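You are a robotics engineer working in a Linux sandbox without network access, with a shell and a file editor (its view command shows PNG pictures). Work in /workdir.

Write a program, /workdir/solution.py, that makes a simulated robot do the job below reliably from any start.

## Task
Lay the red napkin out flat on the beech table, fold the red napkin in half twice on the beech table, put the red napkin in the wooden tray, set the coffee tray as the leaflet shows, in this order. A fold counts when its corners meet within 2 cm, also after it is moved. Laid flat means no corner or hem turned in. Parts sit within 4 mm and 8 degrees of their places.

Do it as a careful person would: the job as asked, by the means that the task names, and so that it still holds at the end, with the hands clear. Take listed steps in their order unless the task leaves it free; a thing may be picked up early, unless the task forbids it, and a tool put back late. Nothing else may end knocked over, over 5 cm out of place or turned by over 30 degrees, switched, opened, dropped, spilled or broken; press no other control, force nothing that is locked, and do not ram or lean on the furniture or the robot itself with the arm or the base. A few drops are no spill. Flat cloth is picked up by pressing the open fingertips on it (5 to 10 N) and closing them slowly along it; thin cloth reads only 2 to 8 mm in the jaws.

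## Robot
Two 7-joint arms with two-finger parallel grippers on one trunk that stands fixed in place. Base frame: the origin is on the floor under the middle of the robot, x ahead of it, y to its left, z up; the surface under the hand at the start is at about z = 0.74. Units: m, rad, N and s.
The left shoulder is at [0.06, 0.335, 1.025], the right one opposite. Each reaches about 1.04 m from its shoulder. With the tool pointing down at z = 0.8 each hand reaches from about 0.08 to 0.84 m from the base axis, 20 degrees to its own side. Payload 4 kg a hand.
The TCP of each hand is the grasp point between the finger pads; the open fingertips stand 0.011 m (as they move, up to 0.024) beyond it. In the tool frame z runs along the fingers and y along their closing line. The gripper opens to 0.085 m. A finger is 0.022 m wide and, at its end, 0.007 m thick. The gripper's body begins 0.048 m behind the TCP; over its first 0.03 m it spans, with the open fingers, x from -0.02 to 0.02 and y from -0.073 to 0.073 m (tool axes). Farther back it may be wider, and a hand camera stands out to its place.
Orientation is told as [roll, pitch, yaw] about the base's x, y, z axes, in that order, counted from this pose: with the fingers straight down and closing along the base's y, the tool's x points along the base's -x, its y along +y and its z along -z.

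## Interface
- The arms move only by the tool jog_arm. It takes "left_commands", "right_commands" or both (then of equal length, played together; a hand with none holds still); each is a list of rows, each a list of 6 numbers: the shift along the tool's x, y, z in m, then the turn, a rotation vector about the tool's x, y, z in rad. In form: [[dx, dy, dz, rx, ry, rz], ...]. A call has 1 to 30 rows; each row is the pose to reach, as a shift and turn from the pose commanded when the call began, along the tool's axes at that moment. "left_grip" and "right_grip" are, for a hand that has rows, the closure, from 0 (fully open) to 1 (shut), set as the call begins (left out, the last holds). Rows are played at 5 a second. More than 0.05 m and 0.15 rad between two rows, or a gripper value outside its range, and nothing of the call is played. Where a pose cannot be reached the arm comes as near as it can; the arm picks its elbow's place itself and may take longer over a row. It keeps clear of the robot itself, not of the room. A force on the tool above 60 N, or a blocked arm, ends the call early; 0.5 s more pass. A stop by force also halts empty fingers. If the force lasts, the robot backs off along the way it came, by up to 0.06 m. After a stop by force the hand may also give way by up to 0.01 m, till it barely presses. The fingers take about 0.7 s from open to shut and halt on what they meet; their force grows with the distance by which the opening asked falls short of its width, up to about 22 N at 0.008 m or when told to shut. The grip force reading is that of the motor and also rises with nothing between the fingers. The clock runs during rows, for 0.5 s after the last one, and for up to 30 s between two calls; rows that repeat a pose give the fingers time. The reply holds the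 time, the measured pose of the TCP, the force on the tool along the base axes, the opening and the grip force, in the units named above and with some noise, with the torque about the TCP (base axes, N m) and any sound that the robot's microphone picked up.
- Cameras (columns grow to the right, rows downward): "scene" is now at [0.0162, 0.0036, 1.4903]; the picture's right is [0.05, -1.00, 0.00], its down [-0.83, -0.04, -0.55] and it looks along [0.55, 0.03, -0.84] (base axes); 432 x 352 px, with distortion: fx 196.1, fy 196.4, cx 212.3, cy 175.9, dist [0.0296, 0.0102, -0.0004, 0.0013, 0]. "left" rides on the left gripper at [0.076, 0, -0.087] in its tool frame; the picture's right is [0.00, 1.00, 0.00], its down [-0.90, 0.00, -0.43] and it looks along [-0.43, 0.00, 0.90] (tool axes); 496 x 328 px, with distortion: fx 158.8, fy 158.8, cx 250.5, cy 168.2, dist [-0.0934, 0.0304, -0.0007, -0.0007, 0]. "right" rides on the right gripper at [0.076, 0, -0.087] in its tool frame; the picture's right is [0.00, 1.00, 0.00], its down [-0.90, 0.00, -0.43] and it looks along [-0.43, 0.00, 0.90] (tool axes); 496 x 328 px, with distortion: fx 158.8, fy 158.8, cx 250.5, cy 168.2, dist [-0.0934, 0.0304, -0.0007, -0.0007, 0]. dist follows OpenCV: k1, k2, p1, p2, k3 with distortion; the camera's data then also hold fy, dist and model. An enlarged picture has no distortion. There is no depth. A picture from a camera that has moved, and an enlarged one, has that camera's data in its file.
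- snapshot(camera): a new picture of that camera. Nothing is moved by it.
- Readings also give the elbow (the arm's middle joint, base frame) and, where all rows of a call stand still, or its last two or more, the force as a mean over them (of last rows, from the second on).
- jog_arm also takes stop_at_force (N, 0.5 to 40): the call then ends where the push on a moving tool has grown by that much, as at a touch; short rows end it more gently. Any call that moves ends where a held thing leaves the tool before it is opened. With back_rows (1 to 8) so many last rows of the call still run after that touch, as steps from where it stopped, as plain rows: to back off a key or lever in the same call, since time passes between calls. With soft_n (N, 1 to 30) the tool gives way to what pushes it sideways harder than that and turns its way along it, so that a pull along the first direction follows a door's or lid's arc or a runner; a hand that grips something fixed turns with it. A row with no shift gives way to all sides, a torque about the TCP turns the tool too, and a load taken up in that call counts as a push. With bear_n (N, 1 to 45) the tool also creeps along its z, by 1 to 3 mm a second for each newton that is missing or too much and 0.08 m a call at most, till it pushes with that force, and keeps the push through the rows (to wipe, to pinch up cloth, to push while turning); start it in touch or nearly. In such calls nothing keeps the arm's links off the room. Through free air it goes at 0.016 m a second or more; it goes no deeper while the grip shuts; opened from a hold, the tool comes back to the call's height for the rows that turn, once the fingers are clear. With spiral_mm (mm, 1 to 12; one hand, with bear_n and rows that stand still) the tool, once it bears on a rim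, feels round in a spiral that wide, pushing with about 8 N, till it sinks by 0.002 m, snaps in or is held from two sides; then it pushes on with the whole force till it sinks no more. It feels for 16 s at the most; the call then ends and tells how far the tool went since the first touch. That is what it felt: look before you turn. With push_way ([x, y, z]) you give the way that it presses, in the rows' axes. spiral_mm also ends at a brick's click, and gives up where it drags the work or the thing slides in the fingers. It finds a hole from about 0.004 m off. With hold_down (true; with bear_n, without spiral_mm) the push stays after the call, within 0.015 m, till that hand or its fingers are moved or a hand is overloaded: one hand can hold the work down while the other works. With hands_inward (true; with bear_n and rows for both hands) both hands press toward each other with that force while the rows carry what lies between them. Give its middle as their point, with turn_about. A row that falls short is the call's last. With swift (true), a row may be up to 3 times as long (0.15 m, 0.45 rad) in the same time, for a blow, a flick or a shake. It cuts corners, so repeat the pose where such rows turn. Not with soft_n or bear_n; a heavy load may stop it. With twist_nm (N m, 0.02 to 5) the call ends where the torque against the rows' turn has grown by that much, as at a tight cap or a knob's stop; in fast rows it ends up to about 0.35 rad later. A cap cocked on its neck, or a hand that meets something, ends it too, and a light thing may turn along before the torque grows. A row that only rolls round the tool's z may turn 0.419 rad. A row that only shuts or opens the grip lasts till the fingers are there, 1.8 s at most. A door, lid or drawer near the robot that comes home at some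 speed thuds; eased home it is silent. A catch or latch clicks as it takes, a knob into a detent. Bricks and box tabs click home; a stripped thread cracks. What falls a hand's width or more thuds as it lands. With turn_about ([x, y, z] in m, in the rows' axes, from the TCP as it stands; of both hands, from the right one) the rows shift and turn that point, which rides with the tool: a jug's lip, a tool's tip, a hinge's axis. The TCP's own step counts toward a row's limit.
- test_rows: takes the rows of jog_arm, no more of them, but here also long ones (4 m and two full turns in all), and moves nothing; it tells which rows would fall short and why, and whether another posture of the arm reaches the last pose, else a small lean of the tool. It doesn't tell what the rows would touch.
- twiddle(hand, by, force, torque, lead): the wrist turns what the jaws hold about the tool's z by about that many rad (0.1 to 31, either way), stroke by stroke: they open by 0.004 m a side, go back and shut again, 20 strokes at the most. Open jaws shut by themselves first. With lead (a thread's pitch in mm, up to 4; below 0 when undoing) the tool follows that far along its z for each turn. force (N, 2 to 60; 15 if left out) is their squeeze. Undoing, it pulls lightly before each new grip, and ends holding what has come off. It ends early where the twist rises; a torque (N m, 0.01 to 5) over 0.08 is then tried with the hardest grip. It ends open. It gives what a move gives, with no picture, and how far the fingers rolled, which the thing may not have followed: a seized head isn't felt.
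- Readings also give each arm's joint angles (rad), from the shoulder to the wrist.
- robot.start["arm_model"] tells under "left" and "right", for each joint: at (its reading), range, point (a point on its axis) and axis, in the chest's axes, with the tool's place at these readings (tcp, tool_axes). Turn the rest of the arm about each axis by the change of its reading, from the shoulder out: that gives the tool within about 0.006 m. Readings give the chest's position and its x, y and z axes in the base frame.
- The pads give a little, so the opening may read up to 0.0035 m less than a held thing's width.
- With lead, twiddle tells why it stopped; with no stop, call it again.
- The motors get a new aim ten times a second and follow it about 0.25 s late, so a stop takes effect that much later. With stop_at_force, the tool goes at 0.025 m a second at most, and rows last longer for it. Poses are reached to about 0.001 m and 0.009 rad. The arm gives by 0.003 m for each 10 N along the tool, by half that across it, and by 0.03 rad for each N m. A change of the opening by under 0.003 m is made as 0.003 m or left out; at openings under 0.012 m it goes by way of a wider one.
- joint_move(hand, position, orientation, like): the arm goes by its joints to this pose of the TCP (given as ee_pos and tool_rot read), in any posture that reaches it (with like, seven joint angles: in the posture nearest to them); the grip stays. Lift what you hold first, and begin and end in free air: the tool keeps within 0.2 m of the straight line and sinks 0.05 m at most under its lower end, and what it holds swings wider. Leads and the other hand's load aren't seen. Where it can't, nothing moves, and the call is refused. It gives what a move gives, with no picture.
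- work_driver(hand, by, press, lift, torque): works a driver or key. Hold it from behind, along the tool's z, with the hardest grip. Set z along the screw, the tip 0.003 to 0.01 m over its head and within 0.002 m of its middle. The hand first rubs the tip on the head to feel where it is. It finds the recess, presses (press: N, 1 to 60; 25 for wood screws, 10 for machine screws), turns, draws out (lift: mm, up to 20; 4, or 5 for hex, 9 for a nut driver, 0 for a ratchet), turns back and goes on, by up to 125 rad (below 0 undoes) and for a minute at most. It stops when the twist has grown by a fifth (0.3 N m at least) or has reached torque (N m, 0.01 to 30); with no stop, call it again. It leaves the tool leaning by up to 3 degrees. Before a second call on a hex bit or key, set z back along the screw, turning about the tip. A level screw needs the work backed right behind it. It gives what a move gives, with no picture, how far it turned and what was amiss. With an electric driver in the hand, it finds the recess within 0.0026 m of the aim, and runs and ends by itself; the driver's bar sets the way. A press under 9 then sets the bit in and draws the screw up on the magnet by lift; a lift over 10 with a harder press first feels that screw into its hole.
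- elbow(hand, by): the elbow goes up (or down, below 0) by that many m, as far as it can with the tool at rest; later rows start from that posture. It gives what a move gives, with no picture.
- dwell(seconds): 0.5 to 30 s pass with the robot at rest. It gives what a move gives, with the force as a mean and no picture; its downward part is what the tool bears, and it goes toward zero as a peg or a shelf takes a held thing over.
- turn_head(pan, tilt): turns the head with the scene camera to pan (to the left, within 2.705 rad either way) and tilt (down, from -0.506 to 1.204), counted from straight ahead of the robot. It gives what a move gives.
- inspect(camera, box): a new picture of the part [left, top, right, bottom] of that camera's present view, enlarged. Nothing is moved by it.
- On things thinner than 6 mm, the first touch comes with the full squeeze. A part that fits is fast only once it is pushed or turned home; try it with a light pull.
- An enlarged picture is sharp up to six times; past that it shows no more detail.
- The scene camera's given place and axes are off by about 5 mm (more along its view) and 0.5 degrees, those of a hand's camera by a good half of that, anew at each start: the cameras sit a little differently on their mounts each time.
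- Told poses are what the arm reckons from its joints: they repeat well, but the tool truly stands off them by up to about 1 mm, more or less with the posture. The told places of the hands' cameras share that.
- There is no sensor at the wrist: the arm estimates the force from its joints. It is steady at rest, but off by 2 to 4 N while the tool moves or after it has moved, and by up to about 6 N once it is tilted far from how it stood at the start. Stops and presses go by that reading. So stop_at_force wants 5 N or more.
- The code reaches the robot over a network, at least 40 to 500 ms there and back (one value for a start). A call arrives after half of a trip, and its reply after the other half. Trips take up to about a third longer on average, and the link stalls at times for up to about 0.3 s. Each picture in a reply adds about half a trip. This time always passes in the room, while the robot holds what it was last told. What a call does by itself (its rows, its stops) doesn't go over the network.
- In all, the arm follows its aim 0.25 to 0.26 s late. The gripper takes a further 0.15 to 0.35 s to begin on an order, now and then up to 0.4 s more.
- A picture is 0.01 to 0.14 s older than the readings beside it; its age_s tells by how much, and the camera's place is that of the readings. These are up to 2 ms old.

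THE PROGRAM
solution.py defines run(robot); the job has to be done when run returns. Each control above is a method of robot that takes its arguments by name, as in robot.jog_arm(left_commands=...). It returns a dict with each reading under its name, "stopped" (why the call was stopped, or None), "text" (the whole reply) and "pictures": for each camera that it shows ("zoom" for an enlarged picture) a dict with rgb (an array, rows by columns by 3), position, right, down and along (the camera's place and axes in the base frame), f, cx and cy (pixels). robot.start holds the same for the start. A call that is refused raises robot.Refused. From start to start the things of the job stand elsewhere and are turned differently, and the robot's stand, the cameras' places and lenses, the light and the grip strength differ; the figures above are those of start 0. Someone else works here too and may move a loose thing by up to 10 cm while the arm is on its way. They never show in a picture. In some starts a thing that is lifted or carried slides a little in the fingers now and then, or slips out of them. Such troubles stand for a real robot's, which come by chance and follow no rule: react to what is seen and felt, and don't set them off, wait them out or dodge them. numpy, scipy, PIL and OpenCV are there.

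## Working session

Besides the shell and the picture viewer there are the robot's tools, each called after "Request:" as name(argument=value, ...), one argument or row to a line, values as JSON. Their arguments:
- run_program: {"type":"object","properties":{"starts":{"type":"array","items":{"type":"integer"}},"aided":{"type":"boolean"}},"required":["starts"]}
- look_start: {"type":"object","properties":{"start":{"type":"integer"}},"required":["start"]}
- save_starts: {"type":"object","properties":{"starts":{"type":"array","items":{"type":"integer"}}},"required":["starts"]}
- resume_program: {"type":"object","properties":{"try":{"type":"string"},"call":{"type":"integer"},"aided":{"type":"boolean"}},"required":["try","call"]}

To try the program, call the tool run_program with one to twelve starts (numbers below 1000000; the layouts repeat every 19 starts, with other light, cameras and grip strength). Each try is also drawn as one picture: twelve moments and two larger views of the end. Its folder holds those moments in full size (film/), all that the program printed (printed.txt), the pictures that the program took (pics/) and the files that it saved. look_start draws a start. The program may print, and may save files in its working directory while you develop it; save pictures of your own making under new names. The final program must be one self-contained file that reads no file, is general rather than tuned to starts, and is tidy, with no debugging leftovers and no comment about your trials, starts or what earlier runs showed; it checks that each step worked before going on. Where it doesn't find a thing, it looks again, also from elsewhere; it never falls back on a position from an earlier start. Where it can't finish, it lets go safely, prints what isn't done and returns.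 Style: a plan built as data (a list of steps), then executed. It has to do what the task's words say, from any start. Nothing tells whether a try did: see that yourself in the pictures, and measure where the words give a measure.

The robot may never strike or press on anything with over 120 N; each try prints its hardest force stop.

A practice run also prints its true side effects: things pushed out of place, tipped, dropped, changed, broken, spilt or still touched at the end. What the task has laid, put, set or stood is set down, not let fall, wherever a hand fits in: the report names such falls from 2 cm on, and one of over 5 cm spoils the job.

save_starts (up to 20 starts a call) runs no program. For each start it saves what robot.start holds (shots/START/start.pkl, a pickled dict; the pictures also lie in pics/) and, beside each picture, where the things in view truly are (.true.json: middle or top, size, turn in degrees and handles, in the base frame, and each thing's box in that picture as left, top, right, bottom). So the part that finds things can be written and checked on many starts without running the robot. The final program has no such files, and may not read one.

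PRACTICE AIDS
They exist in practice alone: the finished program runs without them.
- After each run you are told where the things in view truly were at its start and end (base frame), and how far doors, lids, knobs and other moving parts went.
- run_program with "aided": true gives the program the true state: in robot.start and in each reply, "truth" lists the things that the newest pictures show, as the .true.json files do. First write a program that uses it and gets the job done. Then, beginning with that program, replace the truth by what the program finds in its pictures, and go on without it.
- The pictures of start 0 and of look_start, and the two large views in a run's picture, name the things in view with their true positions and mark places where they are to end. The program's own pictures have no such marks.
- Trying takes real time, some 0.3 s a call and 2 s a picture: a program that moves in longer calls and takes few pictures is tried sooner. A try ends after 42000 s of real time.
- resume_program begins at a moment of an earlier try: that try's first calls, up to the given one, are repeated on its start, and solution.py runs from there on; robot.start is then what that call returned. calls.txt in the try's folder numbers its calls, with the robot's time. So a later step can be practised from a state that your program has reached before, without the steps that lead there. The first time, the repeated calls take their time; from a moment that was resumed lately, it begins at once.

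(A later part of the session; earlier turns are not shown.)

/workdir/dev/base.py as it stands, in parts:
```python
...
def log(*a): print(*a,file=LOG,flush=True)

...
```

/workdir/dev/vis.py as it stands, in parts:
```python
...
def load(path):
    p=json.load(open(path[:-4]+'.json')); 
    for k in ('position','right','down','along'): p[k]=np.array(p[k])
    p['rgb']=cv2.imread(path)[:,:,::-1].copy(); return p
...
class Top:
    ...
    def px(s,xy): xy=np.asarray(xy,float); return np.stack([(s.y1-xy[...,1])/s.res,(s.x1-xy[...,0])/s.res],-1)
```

Request:
run_program(
  starts=[0,2,3,4,5,7,9,10,12,14],
  aided=true,
)

```text
start 0: the program ran to its end; ended at 69 s after 37 calls; force stops 1, the hardest at 62 N; side effects: guest basket was pushed out of place; guest napkin is still touched; picture: runs/004_start0/film.png
truly, at the start (base frame, m): red napkin middle [0.348, 0.021, 0.762], its own corners [[0.337, 0.018, 0.741], [0.433, 0.04, 0.741], [0.354, 0.007, 0.788], [0.227, 0.003, 0.741]], 21% lying open; beech table top [0.6, 0.03, 0.74], turned -90.0 degrees; wooden tray inside top [0.395, 0.237, 0.745], turned -120.0 degrees; copper coffee tray middle [0.305, -0.269, 0.745], turned -94.0 degrees; coffee saucer middle [0.54, -0.227, 0.754], turned -78.0 degrees; small water tumbler middle [0.441, -0.219, 0.78], turned -78.0 degrees; brass sweet dish middle [0.462, -0.298, 0.757], turned -78.0 degrees; lemon cologne bottle middle [0.493, -0.353, 0.784], turned -78.0 degrees; guest cup middle [0.577, -0.352, 0.772], turned -78.0 degrees; domed dish lid middle [0.486, -0.415, 0.767], turned -78.0 degrees; crockery tray middle [0.52, -0.305, 0.744], turned -78.0 degrees; wooden tray middle [0.395, 0.237, 0.754], turned -120.0 degrees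; coffee tray leaflet middle [0.74, -0.052, 0.873], turned -82.0 degrees
truly, at the end (base frame, m): red napkin middle [0.471, 0.075, 0.76], its own corners [[0.383, -0.069, 0.751], [0.481, -0.018, 0.755], [0.553, 0.138, 0.752], [0.413, 0.22, 0.741]], 45% lying open; beech table top [0.6, 0.03, 0.74], turned -90.0 degrees; wooden tray inside top [0.397, 0.466, 0.745], turned -120.0 degrees; copper coffee tray middle [0.305, -0.269, 0.745], turned -94.0 degrees; coffee saucer middle [0.54, -0.227, 0.754], turned -78.0 degrees; small water tumbler middle [0.441, -0.219, 0.78], turned -78.0 degrees; brass sweet dish middle [0.462, -0.298, 0.757], turned -78.0 degrees; lemon cologne bottle middle [0.493, -0.353, 0.784], turned -78.0 degrees; guest cup middle [0.577, -0.352, 0.772], turned -78.0 degrees; domed dish lid middle [0.486, -0.415, 0.767], turned -78.0 degrees; coffee tray leaflet middle [0.74, -0.052, 0.873], turned -82.0 degrees; wooden tray middle [0.397, 0.466, 0.754], turned -120.0 degrees; crockery tray middle [0.52, -0.305, 0.744], turned -78.0 degrees
[[0.383, -0.069, 0.751], [0.481, -0.018, 0.755], [0.555, 0.142, 0.753], [0.413, 0.22, 0.741]] 0.45 0.853

start 2: the program ran to its end; ended at 69 s after 38 calls; force stops 0; side effects: guest basket was pushed out of place; picture: runs/004_start2/film.png
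truly, at the start (base frame, m): red napkin middle [0.491, -0.089, 0.761], its own corners [[0.479, -0.089, 0.74], [0.573, -0.099, 0.746], [0.446, -0.112, 0.765], [0.361, -0.079, 0.741]], 21% lying open; beech table top [0.6, -0.07, 0.74], turned -90.0 degrees; wooden tray inside top [0.385, 0.294, 0.745], turned -91.0 degrees; copper coffee tray middle [0.302, -0.441, 0.745], turned -90.0 degrees; coffee saucer middle [0.54, -0.327, 0.754], turned -78.0 degrees; small water tumbler middle [0.441, -0.319, 0.78], turned -78.0 degrees; brass sweet dish middle [0.462, -0.398, 0.757], turned -78.0 degrees; lemon cologne bottle middle [0.493, -0.453, 0.784], turned -78.0 degrees; guest cup middle [0.577, -0.452, 0.772], turned -78.0 degrees; domed dish lid middle [0.486, -0.515, 0.767], turned -78.0 degrees; crockery tray middle [0.52, -0.405, 0.744], turned -78.0 degrees; coffee tray leaflet middle [0.657, -0.023, 0.873], turned -86.0 degrees; wooden tray middle [0.385, 0.294, 0.754], turned -91.0 degrees
truly, at the end (base frame, m): red napkin middle [0.505, -0.084, 0.755], its own corners [[0.492, -0.098, 0.741], [0.602, -0.067, 0.743], [0.463, -0.12, 0.76], [0.37, -0.102, 0.741]], 24% lying open; beech table top [0.6, -0.07, 0.74], turned -90.0 degrees; wooden tray inside top [0.384, 0.347, 0.745], turned -91.0 degrees; copper coffee tray middle [0.302, -0.441, 0.745], turned -90.0 degrees; coffee saucer middle [0.54, -0.327, 0.754], turned -78.0 degrees; small water tumbler middle [0.441, -0.319, 0.78], turned -78.0 degrees; brass sweet dish middle [0.462, -0.398, 0.757], turned -78.0 degrees; lemon cologne bottle middle [0.493, -0.453, 0.784], turned -78.0 degrees; guest cup middle [0.577, -0.452, 0.772], turned -78.0 degrees; domed dish lid middle [0.486, -0.515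, 0.767], turned -78.0 degrees; wooden tray middle [0.384, 0.347, 0.754], turned -91.0 degrees; crockery tray middle [0.52, -0.405, 0.744], turned -78.0 degrees; coffee tray leaflet middle [0.689, -0.02, 0.873], turned -80.0 degrees
[[0.492, -0.098, 0.741], [0.602, -0.067, 0.743], [0.463, -0.12, 0.76], [0.37, -0.102, 0.741]] 0.24 0.79

start 3: the program ran to its end; ended at 70 s after 38 calls; force stops 0; side effects: guest basket was pushed out of place; picture: runs/004_start3/film.png
truly, at the start (base frame, m): red napkin middle [0.48, -0.033, 0.764], its own corners [[0.466, -0.039, 0.741], [0.576, -0.016, 0.742], [0.507, -0.066, 0.787], [0.37, -0.054, 0.741]], 20% lying open; beech table top [0.65, -0.02, 0.74], turned -90.0 degrees; wooden tray inside top [0.512, 0.258, 0.745], turned -89.0 degrees; copper coffee tray middle [0.359, -0.357, 0.745], turned -88.0 degrees; coffee saucer middle [0.59, -0.277, 0.754], turned -78.0 degrees; small water tumbler middle [0.491, -0.269, 0.78], turned -78.0 degrees; brass sweet dish middle [0.512, -0.348, 0.757], turned -78.0 degrees; lemon cologne bottle middle [0.543, -0.403, 0.784], turned -78.0 degrees; guest cup middle [0.666, -0.424, 0.772], turned -9.0 degrees; domed dish lid middle [0.536, -0.465, 0.767], turned -78.0 degrees; wooden tray middle [0.512, 0.258, 0.754], turned -89.0 degrees; coffee tray leaflet middle [0.766, 0.015, 0.873], turned -86.0 degrees; crockery tray middle [0.57, -0.355, 0.744], turned -78.0 degrees
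truly, at the end (base frame, m): red napkin middle [0.427, 0.153, 0.75], its own corners [[0.329, 0.196, 0.745], [0.25, 0.16, 0.742], [0.487, 0.184, 0.741], [0.527, 0.143, 0.741]], 42% lying open; beech table top [0.65, -0.02, 0.74], turned -90.0 degrees; wooden tray inside top [0.512, 0.397, 0.745], turned -89.0 degrees; copper coffee tray middle [0.359, -0.357, 0.745], turned -88.0 degrees; coffee saucer middle [0.59, -0.277, 0.754], turned -78.0 degrees; small water tumbler middle [0.491, -0.269, 0.78], turned -78.0 degrees; brass sweet dish middle [0.512, -0.348, 0.757], turned -78.0 degrees; lemon cologne bottle middle [0.543, -0.403, 0.784], turned -78.0 degrees; guest cup middle [0.666, -0.424, 0.772], turned -9.0 degrees; domed dish lid middle [0.536, -0.465, 0.767], turned -78.0 degrees; wooden tray middle [0.512, 0.397, 0.754], turned -89.0 degrees; crockery tray middle [0.57, -0.355, 0.744], turned -78.0 degrees; coffee tray leaflet middle [0.766, 0.015, 0.873], turned -86.0 degrees
[[0.329, 0.196, 0.745], [0.25, 0.16, 0.742], [0.487, 0.184, 0.741], [0.527, 0.143, 0.741]] 0.42 0.773

start 4: the program ran to its end; ended at 82 s after 38 calls; force stops 0; side effects: guest basket was pushed out of place; picture: runs/004_start4/film.png
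truly, at the start (base frame, m): red napkin middle [0.393, -0.076, 0.765], its own corners [[0.376, -0.076, 0.741], [0.478, -0.062, 0.741], [0.379, -0.099, 0.75], [0.279, -0.066, 0.741]], 17% lying open; beech table top [0.6, -0.07, 0.74], turned -90.0 degrees; wooden tray inside top [0.425, 0.191, 0.745], turned -62.0 degrees; copper coffee tray middle [0.308, -0.382, 0.745], turned -89.0 degrees; coffee saucer middle [0.54, -0.327, 0.754], turned -78.0 degrees; small water tumbler middle [0.441, -0.318, 0.78], turned -78.0 degrees; brass sweet dish middle [0.462, -0.398, 0.757], turned -78.0 degrees; lemon cologne bottle middle [0.493, -0.453, 0.784], turned -78.0 degrees; guest cup middle [0.586, -0.476, 0.772], turned 94.0 degrees; domed dish lid middle [0.486, -0.514, 0.767], turned -78.0 degrees; crockery tray middle [0.52, -0.405, 0.744], turned -78.0 degrees; wooden tray middle [0.425, 0.191, 0.754], turned -62.0 degrees; coffee tray leaflet middle [0.74, -0.042, 0.873], turned -83.0 degrees
truly, at the end (base frame, m): red napkin middle [0.454, -0.012, 0.751], its own corners [[0.532, -0.151, 0.743], [0.404, -0.119, 0.765], [0.385, 0.039, 0.749], [0.466, 0.05, 0.745]], 29% lying open; beech table top [0.6, -0.07, 0.74], turned -90.0 degrees; wooden tray inside top [0.426, 0.367, 0.745], turned -62.0 degrees; copper coffee tray middle [0.308, -0.382, 0.745], turned -89.0 degrees; coffee saucer middle [0.54, -0.327, 0.754], turned -78.0 degrees; small water tumbler middle [0.441, -0.318, 0.78], turned -78.0 degrees; brass sweet dish middle [0.462, -0.398, 0.757], turned -78.0 degrees; lemon cologne bottle middle [0.493, -0.453, 0.784], turned -78.0 degrees; guest cup middle [0.586, -0.476, 0.772], turned 94.0 degrees; domed dish lid middle [0.486, -0.514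, 0.767], turned -78.0 degrees; wooden tray middle [0.426, 0.367, 0.754], turned -62.0 degrees; crockery tray middle [0.52, -0.405, 0.744], turned -78.0 degrees; coffee tray leaflet middle [0.74, -0.042, 0.873], turned -83.0 degrees
[[0.532, -0.151, 0.743], [0.404, -0.119, 0.765], [0.385, 0.039, 0.749], [0.466, 0.05, 0.745]] 0.29 0.779

start 5: the program ran to its end; ended at 85 s after 39 calls; force stops 0; side effects: guest basket was pushed out of place; picture: runs/004_start5/film.png
truly, at the start (base frame, m): red napkin middle [0.34, -0.109, 0.754], its own corners [[0.338, -0.097, 0.741], [0.453, -0.119, 0.748], [0.37, -0.1, 0.79], [0.215, -0.046, 0.741]], 24% lying open; beech table top [0.6, -0.12, 0.74], turned -90.0 degrees; wooden tray inside top [0.387, 0.171, 0.745], turned -62.0 degrees; copper coffee tray middle [0.32, -0.45, 0.745], turned -90.0 degrees; coffee saucer middle [0.54, -0.377, 0.754], turned -78.0 degrees; small water tumbler middle [0.441, -0.368, 0.78], turned -78.0 degrees; brass sweet dish middle [0.462, -0.448, 0.757], turned -78.0 degrees; lemon cologne bottle middle [0.493, -0.503, 0.784], turned -78.0 degrees; guest cup middle [0.605, -0.595, 0.768], turned 23.0 degrees; domed dish lid middle [0.589, -0.488, 0.767], turned 20.0 degrees; crockery tray middle [0.52, -0.455, 0.744], turned -78.0 degrees; wooden tray middle [0.387, 0.171, 0.754], turned -62.0 degrees; coffee tray leaflet middle [0.735, -0.209, 0.873], turned -82.0 degrees
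truly, at the end (base frame, m): red napkin middle [0.357, -0.2, 0.749], its own corners [[0.292, -0.193, 0.741], [0.228, -0.165, 0.741], [0.322, -0.194, 0.741], [0.517, -0.238, 0.741]], 43% lying open; beech table top [0.6, -0.12, 0.74], turned -90.0 degrees; wooden tray inside top [0.388, 0.317, 0.745], turned -62.0 degrees; copper coffee tray middle [0.32, -0.45, 0.745], turned -90.0 degrees; coffee saucer middle [0.54, -0.377, 0.754], turned -78.0 degrees; small water tumbler middle [0.441, -0.368, 0.78], turned -78.0 degrees; brass sweet dish middle [0.462, -0.448, 0.757], turned -78.0 degrees; lemon cologne bottle middle [0.493, -0.503, 0.784], turned -78.0 degrees; guest cup middle [0.605, -0.595, 0.768], turned 23.0 degrees; domed dish lid middle [0.589, -0.488, 0.767], turned 20.0 degrees; crockery tray middle [0.52, -0.455, 0.744], turned -78.0 degrees; wooden tray middle [0.388, 0.317, 0.754], turned -62.0 degrees; coffee tray leaflet middle [0.735, -0.209, 0.873], turned -82.0 degrees
[[0.292, -0.193, 0.741], [0.228, -0.165, 0.741], [0.322, -0.194, 0.741], [0.517, -0.238, 0.741]] 0.43 0.775

start 7: the program ran to its end; ended at 79 s after 38 calls; force stops 0; side effects: guest basket was pushed out of place; picture: runs/004_start7/film.png
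truly, at the start (base frame, m): red napkin middle [0.459, 0.06, 0.762], its own corners [[0.443, 0.043, 0.741], [0.549, 0.063, 0.741], [0.384, 0.028, 0.769], [0.36, 0.055, 0.741]], 18% lying open; beech table top [0.6, 0.03, 0.74], turned -90.0 degrees; wooden tray inside top [0.449, 0.246, 0.745], turned -78.0 degrees; copper coffee tray middle [0.302, -0.292, 0.745], turned -92.0 degrees; coffee saucer middle [0.54, -0.227, 0.754], turned -78.0 degrees; small water tumbler middle [0.441, -0.219, 0.78], turned -78.0 degrees; brass sweet dish middle [0.462, -0.298, 0.757], turned -78.0 degrees; lemon cologne bottle middle [0.493, -0.353, 0.784], turned -78.0 degrees; guest cup middle [0.606, -0.333, 0.772], turned -14.0 degrees; domed dish lid middle [0.486, -0.415, 0.767], turned -78.0 degrees; crockery tray middle [0.52, -0.305, 0.744], turned -78.0 degrees; wooden tray middle [0.449, 0.246, 0.754], turned -78.0 degrees; coffee tray leaflet middle [0.722, 0.027, 0.873], turned -94.0 degrees
truly, at the end (base frame, m): red napkin middle [0.482, 0.029, 0.751], its own corners [[0.377, -0.009, 0.741], [0.419, 0.022, 0.741], [0.494, 0.156, 0.758], [0.459, -0.019, 0.775]], 24% lying open; beech table top [0.6, 0.03, 0.74], turned -90.0 degrees; wooden tray inside top [0.449, 0.468, 0.745], turned -78.0 degrees; copper coffee tray middle [0.302, -0.292, 0.745], turned -92.0 degrees; coffee saucer middle [0.54, -0.227, 0.754], turned -78.0 degrees; small water tumbler middle [0.441, -0.219, 0.78], turned -78.0 degrees; brass sweet dish middle [0.462, -0.298, 0.757], turned -78.0 degrees; lemon cologne bottle middle [0.493, -0.353, 0.784], turned -78.0 degrees; guest cup middle [0.606, -0.333, 0.772], turned -14.0 degrees; domed dish lid middle [0.486, -0.415, 0.767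], turned -78.0 degrees; wooden tray middle [0.449, 0.468, 0.754], turned -78.0 degrees; crockery tray middle [0.52, -0.305, 0.744], turned -78.0 degrees; coffee tray leaflet middle [0.722, 0.027, 0.873], turned -94.0 degrees
[[0.377, -0.009, 0.741], [0.419, 0.022, 0.741], [0.494, 0.156, 0.758], [0.459, -0.019, 0.775]] 0.24 0.775

start 9: the program ran to its end; ended at 76 s after 38 calls; force stops 0; side effects: guest basket was pushed out of place; picture: runs/004_start9/film.png
truly, at the start (base frame, m): red napkin middle [0.361, -0.025, 0.759], its own corners [[0.367, -0.006, 0.741], [0.458, -0.035, 0.741], [0.347, -0.081, 0.755], [0.223, -0.006, 0.741]], 22% lying open; beech table top [0.6, 0.03, 0.74], turned -90.0 degrees; wooden tray inside top [0.412, 0.296, 0.745], turned -55.0 degrees; copper coffee tray middle [0.307, -0.33, 0.745], turned -87.0 degrees; coffee saucer middle [0.54, -0.227, 0.754], turned -78.0 degrees; small water tumbler middle [0.441, -0.219, 0.78], turned -78.0 degrees; brass sweet dish middle [0.462, -0.298, 0.757], turned -78.0 degrees; lemon cologne bottle middle [0.493, -0.353, 0.784], turned -78.0 degrees; guest cup middle [0.701, -0.339, 0.768], turned -13.0 degrees; domed dish lid middle [0.486, -0.415, 0.767], turned -78.0 degrees; crockery tray middle [0.52, -0.305, 0.744], turned -78.0 degrees; wooden tray middle [0.412, 0.296, 0.754], turned -55.0 degrees; coffee tray leaflet middle [0.738, 0.02, 0.873], turned -94.0 degrees
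truly, at the end (base frame, m): red napkin middle [0.349, -0.027, 0.753], its own corners [[0.271, -0.079, 0.757], [0.365, 0.041, 0.742], [0.3, -0.128, 0.741], [0.524, -0.059, 0.741]], 35% lying open; beech table top [0.6, 0.03, 0.74], turned -90.0 degrees; wooden tray inside top [0.411, 0.463, 0.745], turned -55.0 degrees; copper coffee tray middle [0.307, -0.33, 0.745], turned -87.0 degrees; coffee saucer middle [0.54, -0.227, 0.754], turned -78.0 degrees; small water tumbler middle [0.441, -0.219, 0.78], turned -78.0 degrees; brass sweet dish middle [0.462, -0.298, 0.757], turned -78.0 degrees; lemon cologne bottle middle [0.493, -0.353, 0.784], turned -78.0 degrees; guest cup middle [0.701, -0.339, 0.768], turned -13.0 degrees; domed dish lid middle [0.486, -0.415, 0.767], turned -78.0 degrees; crockery tray middle [0.52, -0.305, 0.744], turned -78.0 degrees; wooden tray middle [0.411, 0.463, 0.754], turned -55.0 degrees; coffee tray leaflet middle [0.738, 0.02, 0.873], turned -94.0 degrees
[[0.271, -0.079, 0.757], [0.365, 0.041, 0.742], [0.3, -0.128, 0.741], [0.524, -0.059, 0.741]] 0.35 0.78

start 10: the program ran to its end; ended at 83 s after 39 calls; force stops 0; side effects: guest basket was pushed out of place; picture: runs/004_start10/film.png
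truly, at the start (base frame, m): red napkin middle [0.419, -0.043, 0.756], its own corners [[0.399, -0.043, 0.74], [0.508, -0.057, 0.741], [0.383, -0.073, 0.745], [0.303, 0.003, 0.741]], 22% lying open; beech table top [0.6, -0.07, 0.74], turned -90.0 degrees; wooden tray inside top [0.471, 0.196, 0.745], turned -92.0 degrees; copper coffee tray middle [0.301, -0.406, 0.745], turned -90.0 degrees; coffee saucer middle [0.54, -0.327, 0.754], turned -78.0 degrees; small water tumbler middle [0.441, -0.319, 0.78], turned -78.0 degrees; brass sweet dish middle [0.462, -0.398, 0.757], turned -78.0 degrees; lemon cologne bottle middle [0.493, -0.453, 0.784], turned -78.0 degrees; guest cup middle [0.592, -0.465, 0.772], turned 113.0 degrees; domed dish lid middle [0.486, -0.515, 0.767], turned -78.0 degrees; wooden tray middle [0.471, 0.196, 0.754], turned -92.0 degrees; crockery tray middle [0.52, -0.405, 0.744], turned -78.0 degrees
truly, at the end (base frame, m): red napkin middle [0.495, -0.01, 0.753], its own corners [[0.516, -0.11, 0.742], [0.507, -0.102, 0.741], [0.571, 0.021, 0.741], [0.526, 0.065, 0.74]], 21% lying open; beech table top [0.6, -0.07, 0.74], turned -90.0 degrees; wooden tray inside top [0.473, 0.349, 0.745], turned -92.0 degrees; copper coffee tray middle [0.301, -0.406, 0.745], turned -90.0 degrees; coffee saucer middle [0.54, -0.327, 0.754], turned -78.0 degrees; small water tumbler middle [0.441, -0.319, 0.78], turned -78.0 degrees; brass sweet dish middle [0.462, -0.398, 0.757], turned -78.0 degrees; lemon cologne bottle middle [0.493, -0.453, 0.784], turned -78.0 degrees; guest cup middle [0.592, -0.465, 0.772], turned 113.0 degrees; domed dish lid middle [0.486, -0.515, 0.767], turned -78.0 degrees; wooden tray middle [0.473, 0.349, 0.754],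 turned -92.0 degrees; crockery tray middle [0.52, -0.405, 0.744], turned -78.0 degrees; coffee tray leaflet middle [0.752, -0.107, 0.873], turned -96.0 degrees
[[0.516, -0.11, 0.742], [0.507, -0.102, 0.741], [0.571, 0.021, 0.741], [0.526, 0.065, 0.74]] 0.21 0.777

start 12: the program ran to its end; ended at 78 s after 38 calls; force stops 0; side effects: guest basket was pushed out of place; picture: runs/004_start12/film.png
truly, at the start (base frame, m): red napkin middle [0.406, 0.063, 0.758], its own corners [[0.388, 0.068, 0.741], [0.506, 0.062, 0.741], [0.395, 0.022, 0.766], [0.277, 0.096, 0.741]], 22% lying open; beech table top [0.6, 0.03, 0.74], turned -90.0 degrees; wooden tray inside top [0.456, 0.303, 0.745], turned -76.0 degrees; copper coffee tray middle [0.312, -0.288, 0.745], turned -91.0 degrees; coffee saucer middle [0.54, -0.227, 0.754], turned -78.0 degrees; small water tumbler middle [0.441, -0.219, 0.78], turned -78.0 degrees; brass sweet dish middle [0.462, -0.298, 0.757], turned -78.0 degrees; lemon cologne bottle middle [0.493, -0.353, 0.784], turned -78.0 degrees; guest cup middle [0.596, -0.402, 0.772], turned -74.0 degrees; domed dish lid middle [0.486, -0.415, 0.767], turned -78.0 degrees; crockery tray middle [0.52, -0.305, 0.744], turned -78.0 degrees; wooden tray middle [0.456, 0.303, 0.754], turned -76.0 degrees; coffee tray leaflet middle [0.757, 0.012, 0.873], turned -89.0 degrees
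truly, at the end (base frame, m): red napkin middle [0.445, 0.087, 0.75], its own corners [[0.421, 0.068, 0.741], [0.518, -0.042, 0.741], [0.336, 0.101, 0.743], [0.479, 0.222, 0.741]], 35% lying open; beech table top [0.6, 0.03, 0.74], turned -90.0 degrees; wooden tray inside top [0.457, 0.471, 0.745], turned -76.0 degrees; copper coffee tray middle [0.312, -0.288, 0.745], turned -91.0 degrees; coffee saucer middle [0.54, -0.227, 0.754], turned -78.0 degrees; small water tumbler middle [0.441, -0.219, 0.78], turned -78.0 degrees; brass sweet dish middle [0.462, -0.298, 0.757], turned -78.0 degrees; lemon cologne bottle middle [0.493, -0.353, 0.784], turned -78.0 degrees; guest cup middle [0.596, -0.402, 0.772], turned -74.0 degrees; domed dish lid middle [0.486, -0.415, 0.767], turned -78.0 degrees; wooden tray middle [0.457, 0.471, 0.754], turned -76.0 degrees; crockery tray middle [0.52, -0.305, 0.744], turned -78.0 degrees; coffee tray leaflet middle [0.757, 0.012, 0.873], turned -89.0 degrees
[[0.421, 0.068, 0.741], [0.518, -0.042, 0.741], [0.336, 0.101, 0.743], [0.479, 0.222, 0.741]] 0.35 0.771

start 14: the program ran to its end; ended at 77 s after 37 calls; force stops 0; side effects: guest basket was pushed out of place; picture: runs/004_start14/film.png
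truly, at the start (base frame, m): red napkin middle [0.363, -0.114, 0.758], its own corners [[0.373, -0.104, 0.741], [0.487, -0.116, 0.742], [0.338, -0.164, 0.773], [0.219, -0.091, 0.741]], 27% lying open; beech table top [0.6, -0.07, 0.74], turned -90.0 degrees; wooden tray inside top [0.376, 0.291, 0.745], turned -103.0 degrees; copper coffee tray middle [0.303, -0.367, 0.745], turned -84.0 degrees; coffee saucer middle [0.543, -0.323, 0.754], turned -75.0 degrees; small water tumbler middle [0.443, -0.32, 0.78], turned -75.0 degrees; brass sweet dish middle [0.468, -0.398, 0.757], turned -75.0 degrees; lemon cologne bottle middle [0.502, -0.451, 0.784], turned -75.0 degrees; guest cup middle [0.618, -0.442, 0.772], turned -17.0 degrees; domed dish lid middle [0.498, -0.513, 0.767], turned -75.0 degrees; crockery tray middle [0.526, -0.402, 0.744], turned -75.0 degrees; wooden tray middle [0.376, 0.291, 0.754], turned -103.0 degrees; coffee tray leaflet middle [0.737, -0.135, 0.873], turned -81.0 degrees
truly, at the end (base frame, m): red napkin middle [0.404, 0.007, 0.745], its own corners [[0.3, 0.002, 0.741], [0.297, -0.102, 0.741], [0.532, -0.125, 0.741], [0.551, 0.113, 0.762]], 62% lying open; beech table top [0.6, -0.07, 0.74], turned -90.0 degrees; wooden tray inside top [0.375, 0.386, 0.745], turned -103.0 degrees; copper coffee tray middle [0.303, -0.367, 0.745], turned -84.0 degrees; coffee saucer middle [0.543, -0.323, 0.754], turned -75.0 degrees; small water tumbler middle [0.443, -0.32, 0.78], turned -75.0 degrees; brass sweet dish middle [0.468, -0.398, 0.757], turned -75.0 degrees; lemon cologne bottle middle [0.502, -0.451, 0.784], turned -75.0 degrees; guest cup middle [0.618, -0.442, 0.772], turned -17.0 degrees; domed dish lid middle [0.498,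 -0.513, 0.767], turned -75.0 degrees; wooden tray middle [0.375, 0.386, 0.754], turned -103.0 degrees; crockery tray middle [0.526, -0.402, 0.744], turned -75.0 degrees; coffee tray leaflet middle [0.737, -0.135, 0.873], turned -81.0 degrees
[[0.3, 0.002, 0.741], [0.297, -0.102, 0.741], [0.532, -0.125, 0.741], [0.551, 0.113, 0.762]] 0.62 0.77
```

```bash
cd /workdir; ls -ld --time-style=full-iso runs/004*; ls runs/004_start0
```

```text
drwxr-xr-x 4 agent agent 4096 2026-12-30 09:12:41.506666399 +0000 runs/004_start0
drwxr-xr-x 4 agent agent 4096 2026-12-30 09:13:35.374668367 +0000 runs/004_start10
drwxr-xr-x 4 agent agent 4096 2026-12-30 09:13:36.534668410 +0000 runs/004_start12
drwxr-xr-x 4 agent agent 4096 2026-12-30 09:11:22.570663514 +0000 runs/004_start14
drwxr-xr-x 4 agent agent 4096 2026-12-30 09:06:03.238651842 +0000 runs/004_start2
drwxr-xr-x 4 agent agent 4096 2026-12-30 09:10:58.246662625 +0000 runs/004_start3
drwxr-xr-x 4 agent agent 4096 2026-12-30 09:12:56.550666949 +0000 runs/004_start4
drwxr-xr-x 4 agent agent 4096 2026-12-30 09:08:38.186657506 +0000 runs/004_start5
drwxr-xr-x 4 agent agent 4096 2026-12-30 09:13:47.702668818 +0000 runs/004_start7
drwxr-xr-x 4 agent agent 4096 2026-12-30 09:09:45.302659959 +0000 runs/004_start9
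calls.txt
film
film.png
log.txt
pics
printed.txt
solution.py
top_0.png
top_1.png
top_2.png
top_3.png
top_4.png
```

```bash
cd /workdir; cat > dev/tops.py <<'E'
import sys,cv2,numpy as np,glob,os,re
# tops.py run scale tags  starts
run,sc=sys.argv[1],float(sys.argv[2]); tags=sys.argv[3].split(','); starts=sys.argv[4].split(',') if len(sys.argv)>4 else [d.split('start')[1] for d in sorted(glob.glob(f'runs/{run}_start*'))]
S=int(320*sc);Hh=int(266*sc)
M=np.zeros((len(starts)*Hh,len(tags)*S,3),np.uint8)
for r,s in enumerate(starts):
    for c,t in enumerate(tags):
        f=f'runs/{run}_start{s}/top_{t}.png'
        if t.startswith('z'):
            z=sorted(glob.glob(f'runs/{run}_start{s}/pics/*_zoom.png')); k=int(t[1:]); f=z[k] if k<len(z) else ''
        if not os.path.exists(f): continue
        im=cv2.imread(f); k=min(S/im.shape[1],Hh/im.shape[0]); im=cv2.resize(im,None,fx=k,fy=k,interpolation=cv2.INTER_AREA)[:Hh,:S]
        cv2.putText(im,f'{s}:{t}',(2,12),0,0.45,(0,255,0),1)
        M[r*Hh:r*Hh+im.shape[0],c*S:c*S+im.shape[1]]=im
cv2.imwrite('/tmp/m0.png',M)
E
python3 dev/tops.py 004 0.75 z1,z2,1,z5,2,z8,3,4 0,3,4,5,7,9,10,12,14; grep -h -o "gap', [0-9.]*, [0-9.]*" runs/004_start3/log.txt | head -0; for s in 0 2 3 5 9; do echo == $s; grep -v napkin runs/004_start$s/log.txt | python3 -c "
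import sys,re
for l in sys.stdin:
    if l.startswith('go'): print(l.split('(')[0].replace('None','').split('t ')[1].strip(), [x[1:] for x in re.findall(r\"gap', 0(\.\d+)\",l)],end='; ')
    elif not l.startswith(('left','right','chest','head','time')): print(l.strip()[:100],end='; ')
print()"; done | sed "s/'//g"
```

```text
== 0
3.1 [0505, 0851]; 4.7 [0061]; 7.4 [0061]; 8.8 [0399]; 10.2 [0399]; area (0.20899999999999996, 0.605, -0.139, np.float64(0.30215390309173473)); offset [-0.006      0.0006539]; 14.5 [03]; 16.7 [03]; 18.1 [0304]; 24.3 [0034]; 28.4 [0015]; 32.1 [0015]; P [0.356     0.0126539] span 0.28136224666716736; 34.9 [0296]; 36.4 [0296]; 37.9 [03]; 44.1 [0042]; 46.7 [0023, 0015]; 49.9 [0023, 0015]; tip [0.374     0.1896539] -9.217474411461025 145.30484646876602 from A 0.12531572933180776; 51.3 [0304]; 54.2 [0304]; [right hand out of reach, approached as far as the arm can: row 5 (row 5: the arm would meet the ot; 55.2 [0304]; [right hand out of reach, approached as far as the arm can: row 1 (row 1: the arm would meet the ot; 56.6 [0304]; 58.6 [0]; 59.5 [0, 0015]; [right hand out of reach, approached as far as the arm can: row 1 (row 1: the arm would meet the ot; 60.6 [0, 0015]; [left hand out of reach, approached as far as the arm can: row 2 (row 2: the arm would meet the oth; 62.2 [0403, 0399]; 68.9 stopped in row 12 [0399, 0403]; [stops so far: 1, the hardest at 62 N, stopped in row 12 (left hand): the force on the tool passe; 
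== 2
4.3 [0504, 0853]; 6.0 [0061]; 7.6 [0061]; 9.1 [04]; 10.4 [04]; area (0.20899999999999996, 0.605, -0.255, np.float64(0.225)); offset [0.001  0.0025]; 14.1 [0299]; 16.6 [0299]; 18.1 [0299]; 20.2 [0]; 21.4 stopped in row 3 [0]; [stopped in row 3 (left hand): the held thing left the tool; the commanded pose is now the measured; 27.6 [0]; P [ 0.6005 -0.1605] span 0.41631583177503745; 31.0 [0299]; 32.7 [0299]; 34.2 [0302]; 36.6 [0]; 40.4 [0, 0]; 44.3 [0, 0]; tip [ 0.356 -0.081] 21.198718898750062 95.52754015165611 from A 0.3073817867795484; 46.2 [0299]; 48.6 [0299]; 51.0 [0299]; 52.6 [0299]; 54.7 [0]; 56.8 stopped in row 3 [0, 0]; [stopped in row 3 (right hand): the held thing left the tool; the commanded pose is now the measure; 63.8 [0, 0]; 65.7 [04, 04]; 68.2 [04, 04]; 
== 3
4.4 [0504, 0853]; 6.1 [006]; 8.2 [006]; 9.8 [04]; 11.1 [04]; area (0.259, 0.655, -0.205, np.float64(0.275)); offset [-0.012  0.014]; 14.7 [03]; 16.4 [03]; 17.9 [0304]; 20.0 [0015]; 24.9 [0015]; 29.7 [0015]; P [ 0.3835 -0.04  ] span 0.26899921688437134; 32.4 [0304]; 34.1 [0304]; 35.7 [0304]; 38.8 [0015]; 41.4 [0015, 0015]; 45.6 [0015, 0015]; tip [ 0.3445 -0.013 ] 7.711080659369378 111.44773632710525 from A 0.27112055820529557; 47.4 [0304]; 49.8 [0304]; 51.4 [0304]; 52.9 [0304]; 55.7 [0]; 61.0 [0, 0015]; 64.6 [0, 0015]; 66.5 [0396, 04]; 69.6 [04, 0396]; 
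== 5
20.7 [0504, 0852]; 22.3 [006]; 24.2 [006]; 26.0 [04]; 27.2 [04]; area (0.20899999999999996, 0.605, -0.30500000000000005, np.float64(0.15541940264524376)); offset [ 0.0015    -0.0055806]; 30.1 [03]; 31.4 [03]; 32.7 [03]; 35.3 [0]; 39.3 [0]; [left hand out of reach, approached as far as the arm can: row 11 (row 11: joint 6 at its end (1 is; 40.2 [0]; [left hand out of reach, approached as far as the arm can: row 1 (row 1: joint 6 at its end (1 is a; P [ 0.3155    -0.1595806] span 0.29019082314161976; 45.5 [0304]; [right hand out of reach, approached as far as the arm can: row 2 (row 2: the arm would meet the ot; 46.4 [0304]; [right hand out of reach, approached as far as the arm can: row 1 (row 1: the arm would meet the ot; 48.2 [0304]; ["right hand out of reach, approached as far as the arm can: row 1 (row 1: the arm would meet the ro; 49.8 [0]; ["right hand out of reach, approached as far as the arm can: row 2 (row 2: the arm would meet the ro; 54.3 [0, 0]; 57.6 [0, 0]; tip [ 0.2105    -0.0545806] -29.871781418235397 120.2564371635292 from A 0.3107035413769762; 59.1 [03]; 62.3 [03]; 63.6 [03]; 65.0 [03]; 71.2 [002]; 77.2 [002, 0]; 80.5 [002, 0]; 82.8 [04, 04]; 85.1 [04, 04]; 
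== 9
5.2 [0506, 0851]; 7.3 [0061]; 9.7 [0061]; 11.3 [04]; 12.7 [04]; area (0.20899999999999996, 0.605, -0.155, np.float64(0.2957451646463909)); offset [ 0.0085     -0.00275484]; 16.8 [0301]; 19.5 [0301]; 21.1 [0304]; 23.4 [0]; 27.2 [0]; 31.5 [0]; P [ 0.377      -0.09125484] span 0.3694473450394797; 34.5 [0304]; 36.4 [0304]; 38.0 [0304]; 44.4 [0038]; 47.3 [0026, 0]; 51.1 [0026, 0]; tip [ 0.3245     -0.13925484] 22.0936742028731 93.73762954341004 from A 0.4296312748615993; 53.3 [0304]; 55.5 [0304]; 57.4 [0304]; 59.1 [0307]; 61.3 [0016]; 66.3 [0016, 0]; 70.4 [0016, 0]; 72.6 [04, 0403]; 75.1 [0403, 04]; 
```

View /tmp/m0.png

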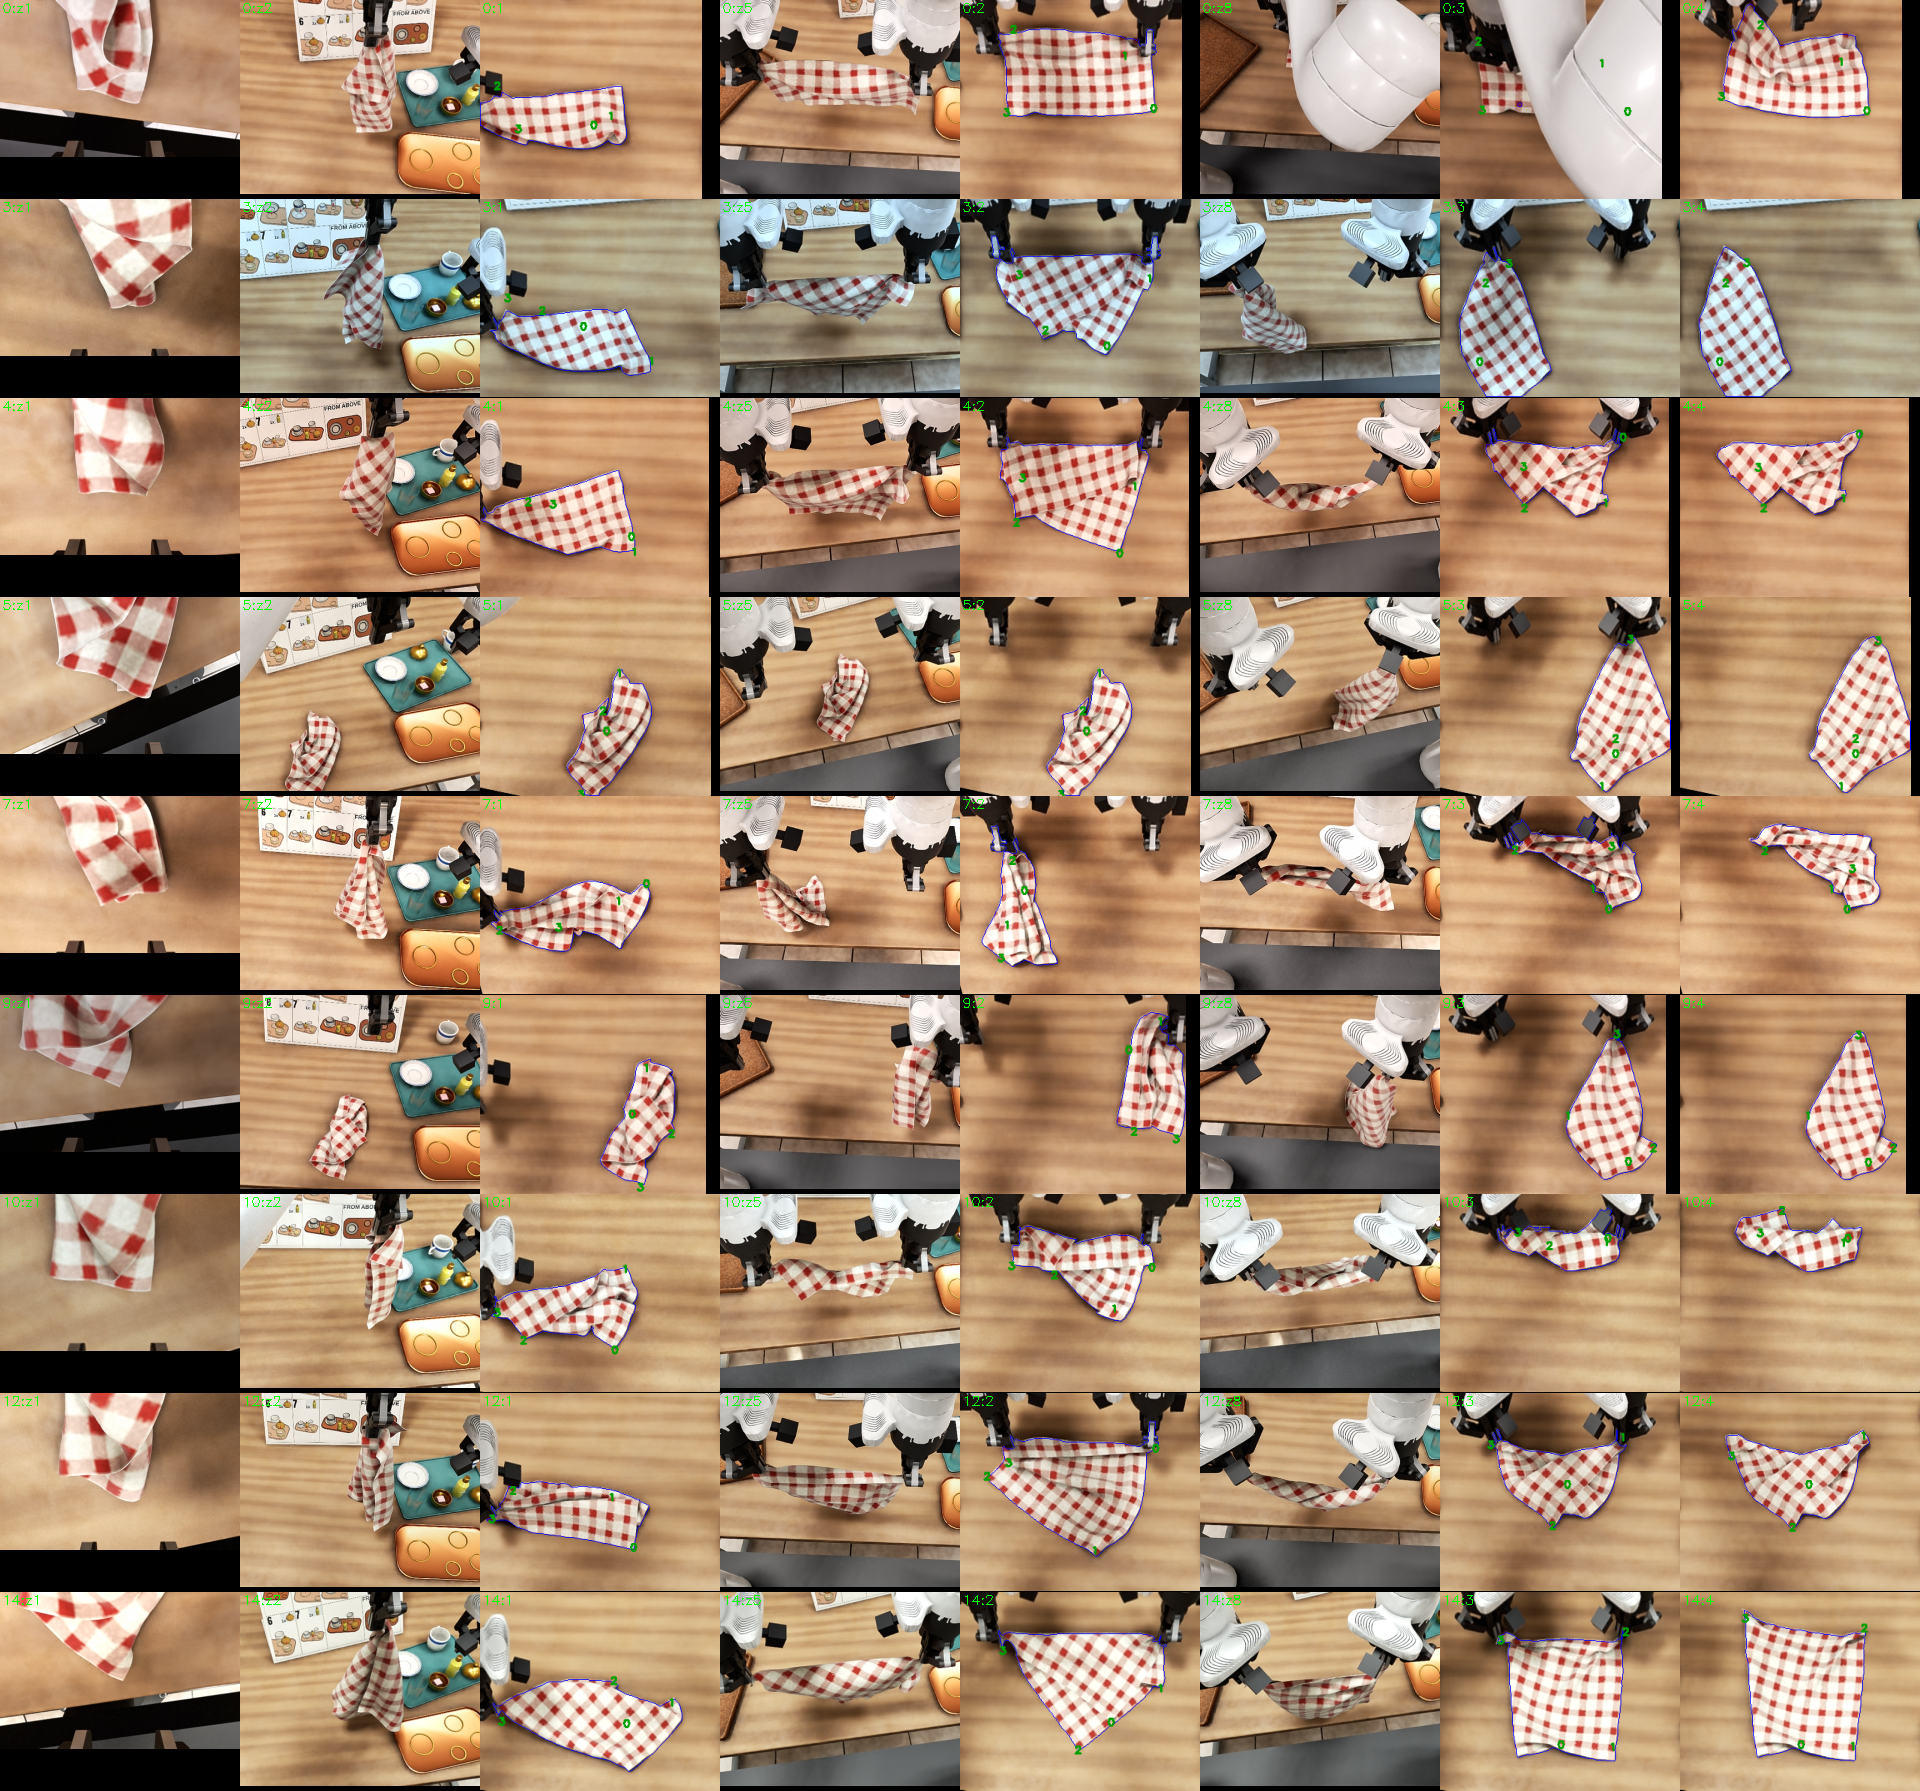

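```bash
cd /workdir; cat >> dev/vis.py <<'E'
def records(d):
    """(zoom file, own_corners, lies_open) of a try"""
    import glob,re,ast
    z=sorted(f for f in glob.glob(d+'/pics/*.png') if not f.split('/')[-1].startswith('000'))
    L=[l for l in open(d+'/log.txt') if l.strip().startswith('napkin')][1:]
    return [(f,np.array(ast.literal_eval(l[l.index('[['):l.index(']]')+2])),float(l.split('open ')[1].split()[0])) for f,l in zip(z,L)]
E
cat > /tmp/a.py <<'E'
import sys; sys.path.insert(0,'dev')
from vis import *
import glob
ims=[]
for s in (0,2,3,4,5,7,9,10,12,14):
    R=records(f'runs/004_start{s}'); out=[]
    for k in (0,3,len(R)-1):
        f,c,op=R[k]; P=load(f); m=c.mean(0)
        T=Top(P,0.21,0.62,m[1]-.25,m[1]+.25,0.001,0.745)
        im=cv2.GaussianBlur(T.rgb.astype(np.float32),(0,0),0.8)+4
        gb=np.log(im[...,1]/im[...,2]); rg=np.log(im[...,0]/im[...,1])
        ff=gb-0.2*rg; ref=np.percentile(ff[T.seen],65); rref=np.median(rg[T.seen])
        mk=((ff<ref-0.115)&T.seen&(im[...,0]>60)&(rg>rref-0.5)).astype(np.uint8)
        red=(rg>rref+0.45)&(mk>0); n,lab=cv2.connectedComponents(mk); kk=np.bincount(lab[red],minlength=n)[1:].argmax()+1
        out.append(round(float(np.sqrt((lab==kk).sum()*1e-6/op)),3))
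    print(s,out)
for s,k in ((0,6),(12,6),(14,6),(4,6),(3,6),(14,10)):
    f,c,op=records(f'runs/004_start{s}')[k]; m=c.mean(0); print(s,c.tolist(),op)
    T=Top(load(f),0.22,0.58,m[1]-.22,m[1]+.22,0.0007); o=T.rgb[...,::-1].copy()
    for i,q in enumerate(c): cv2.putText(o,str(i),tuple(int(v) for v in T.px(q[:2])+[-4,4]),0,0.6,(0,160,0),2)
    ims.append(o[:514,:628])
cv2.imwrite('/tmp/m0.png',np.vstack([np.hstack(ims[:3]),np.hstack(ims[3:])]))
E
python3 /tmp/a.py
```

```text
0 [0.302, 0.303, 0.313]
2 [0.424, 0.425, 0.367]
3 [0.3, 0.293, 0.296]
4 [0.304, 0.298, 0.302]
5 [0.3, 0.297, 0.297]
7 [0.3, 0.289, 0.297]
9 [0.299, 0.297, 0.298]
10 [0.301, 0.304, 0.296]
12 [0.301, 0.296, 0.298]
14 [0.3, 0.302, 0.3]
0 [[0.388, -0.082, 0.75], [0.493, -0.026, 0.753], [0.546, 0.196, 0.741], [0.38, 0.21, 0.741]] 0.5
12 [[0.493, -0.066, 0.757], [0.289, 0.056, 0.741], [0.438, 0.271, 0.746], [0.465, 0.228, 0.76]] 0.56
14 [[0.345, -0.059, 0.749], [0.412, -0.157, 0.745], [0.29, 0.007, 0.743], [0.488, 0.158, 0.748]] 0.48
4 [[0.295, -0.112, 0.748], [0.429, -0.142, 0.742], [0.357, 0.093, 0.746], [0.445, 0.081, 0.742]] 0.5
3 [[0.361, -0.018, 0.749], [0.495, -0.104, 0.741], [0.392, 0.105, 0.75], [0.503, 0.158, 0.74]] 0.48
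14 [[0.3, 0.002, 0.741], [0.297, -0.102, 0.741], [0.532, -0.125, 0.741], [0.551, 0.113, 0.762]] 0.62
```

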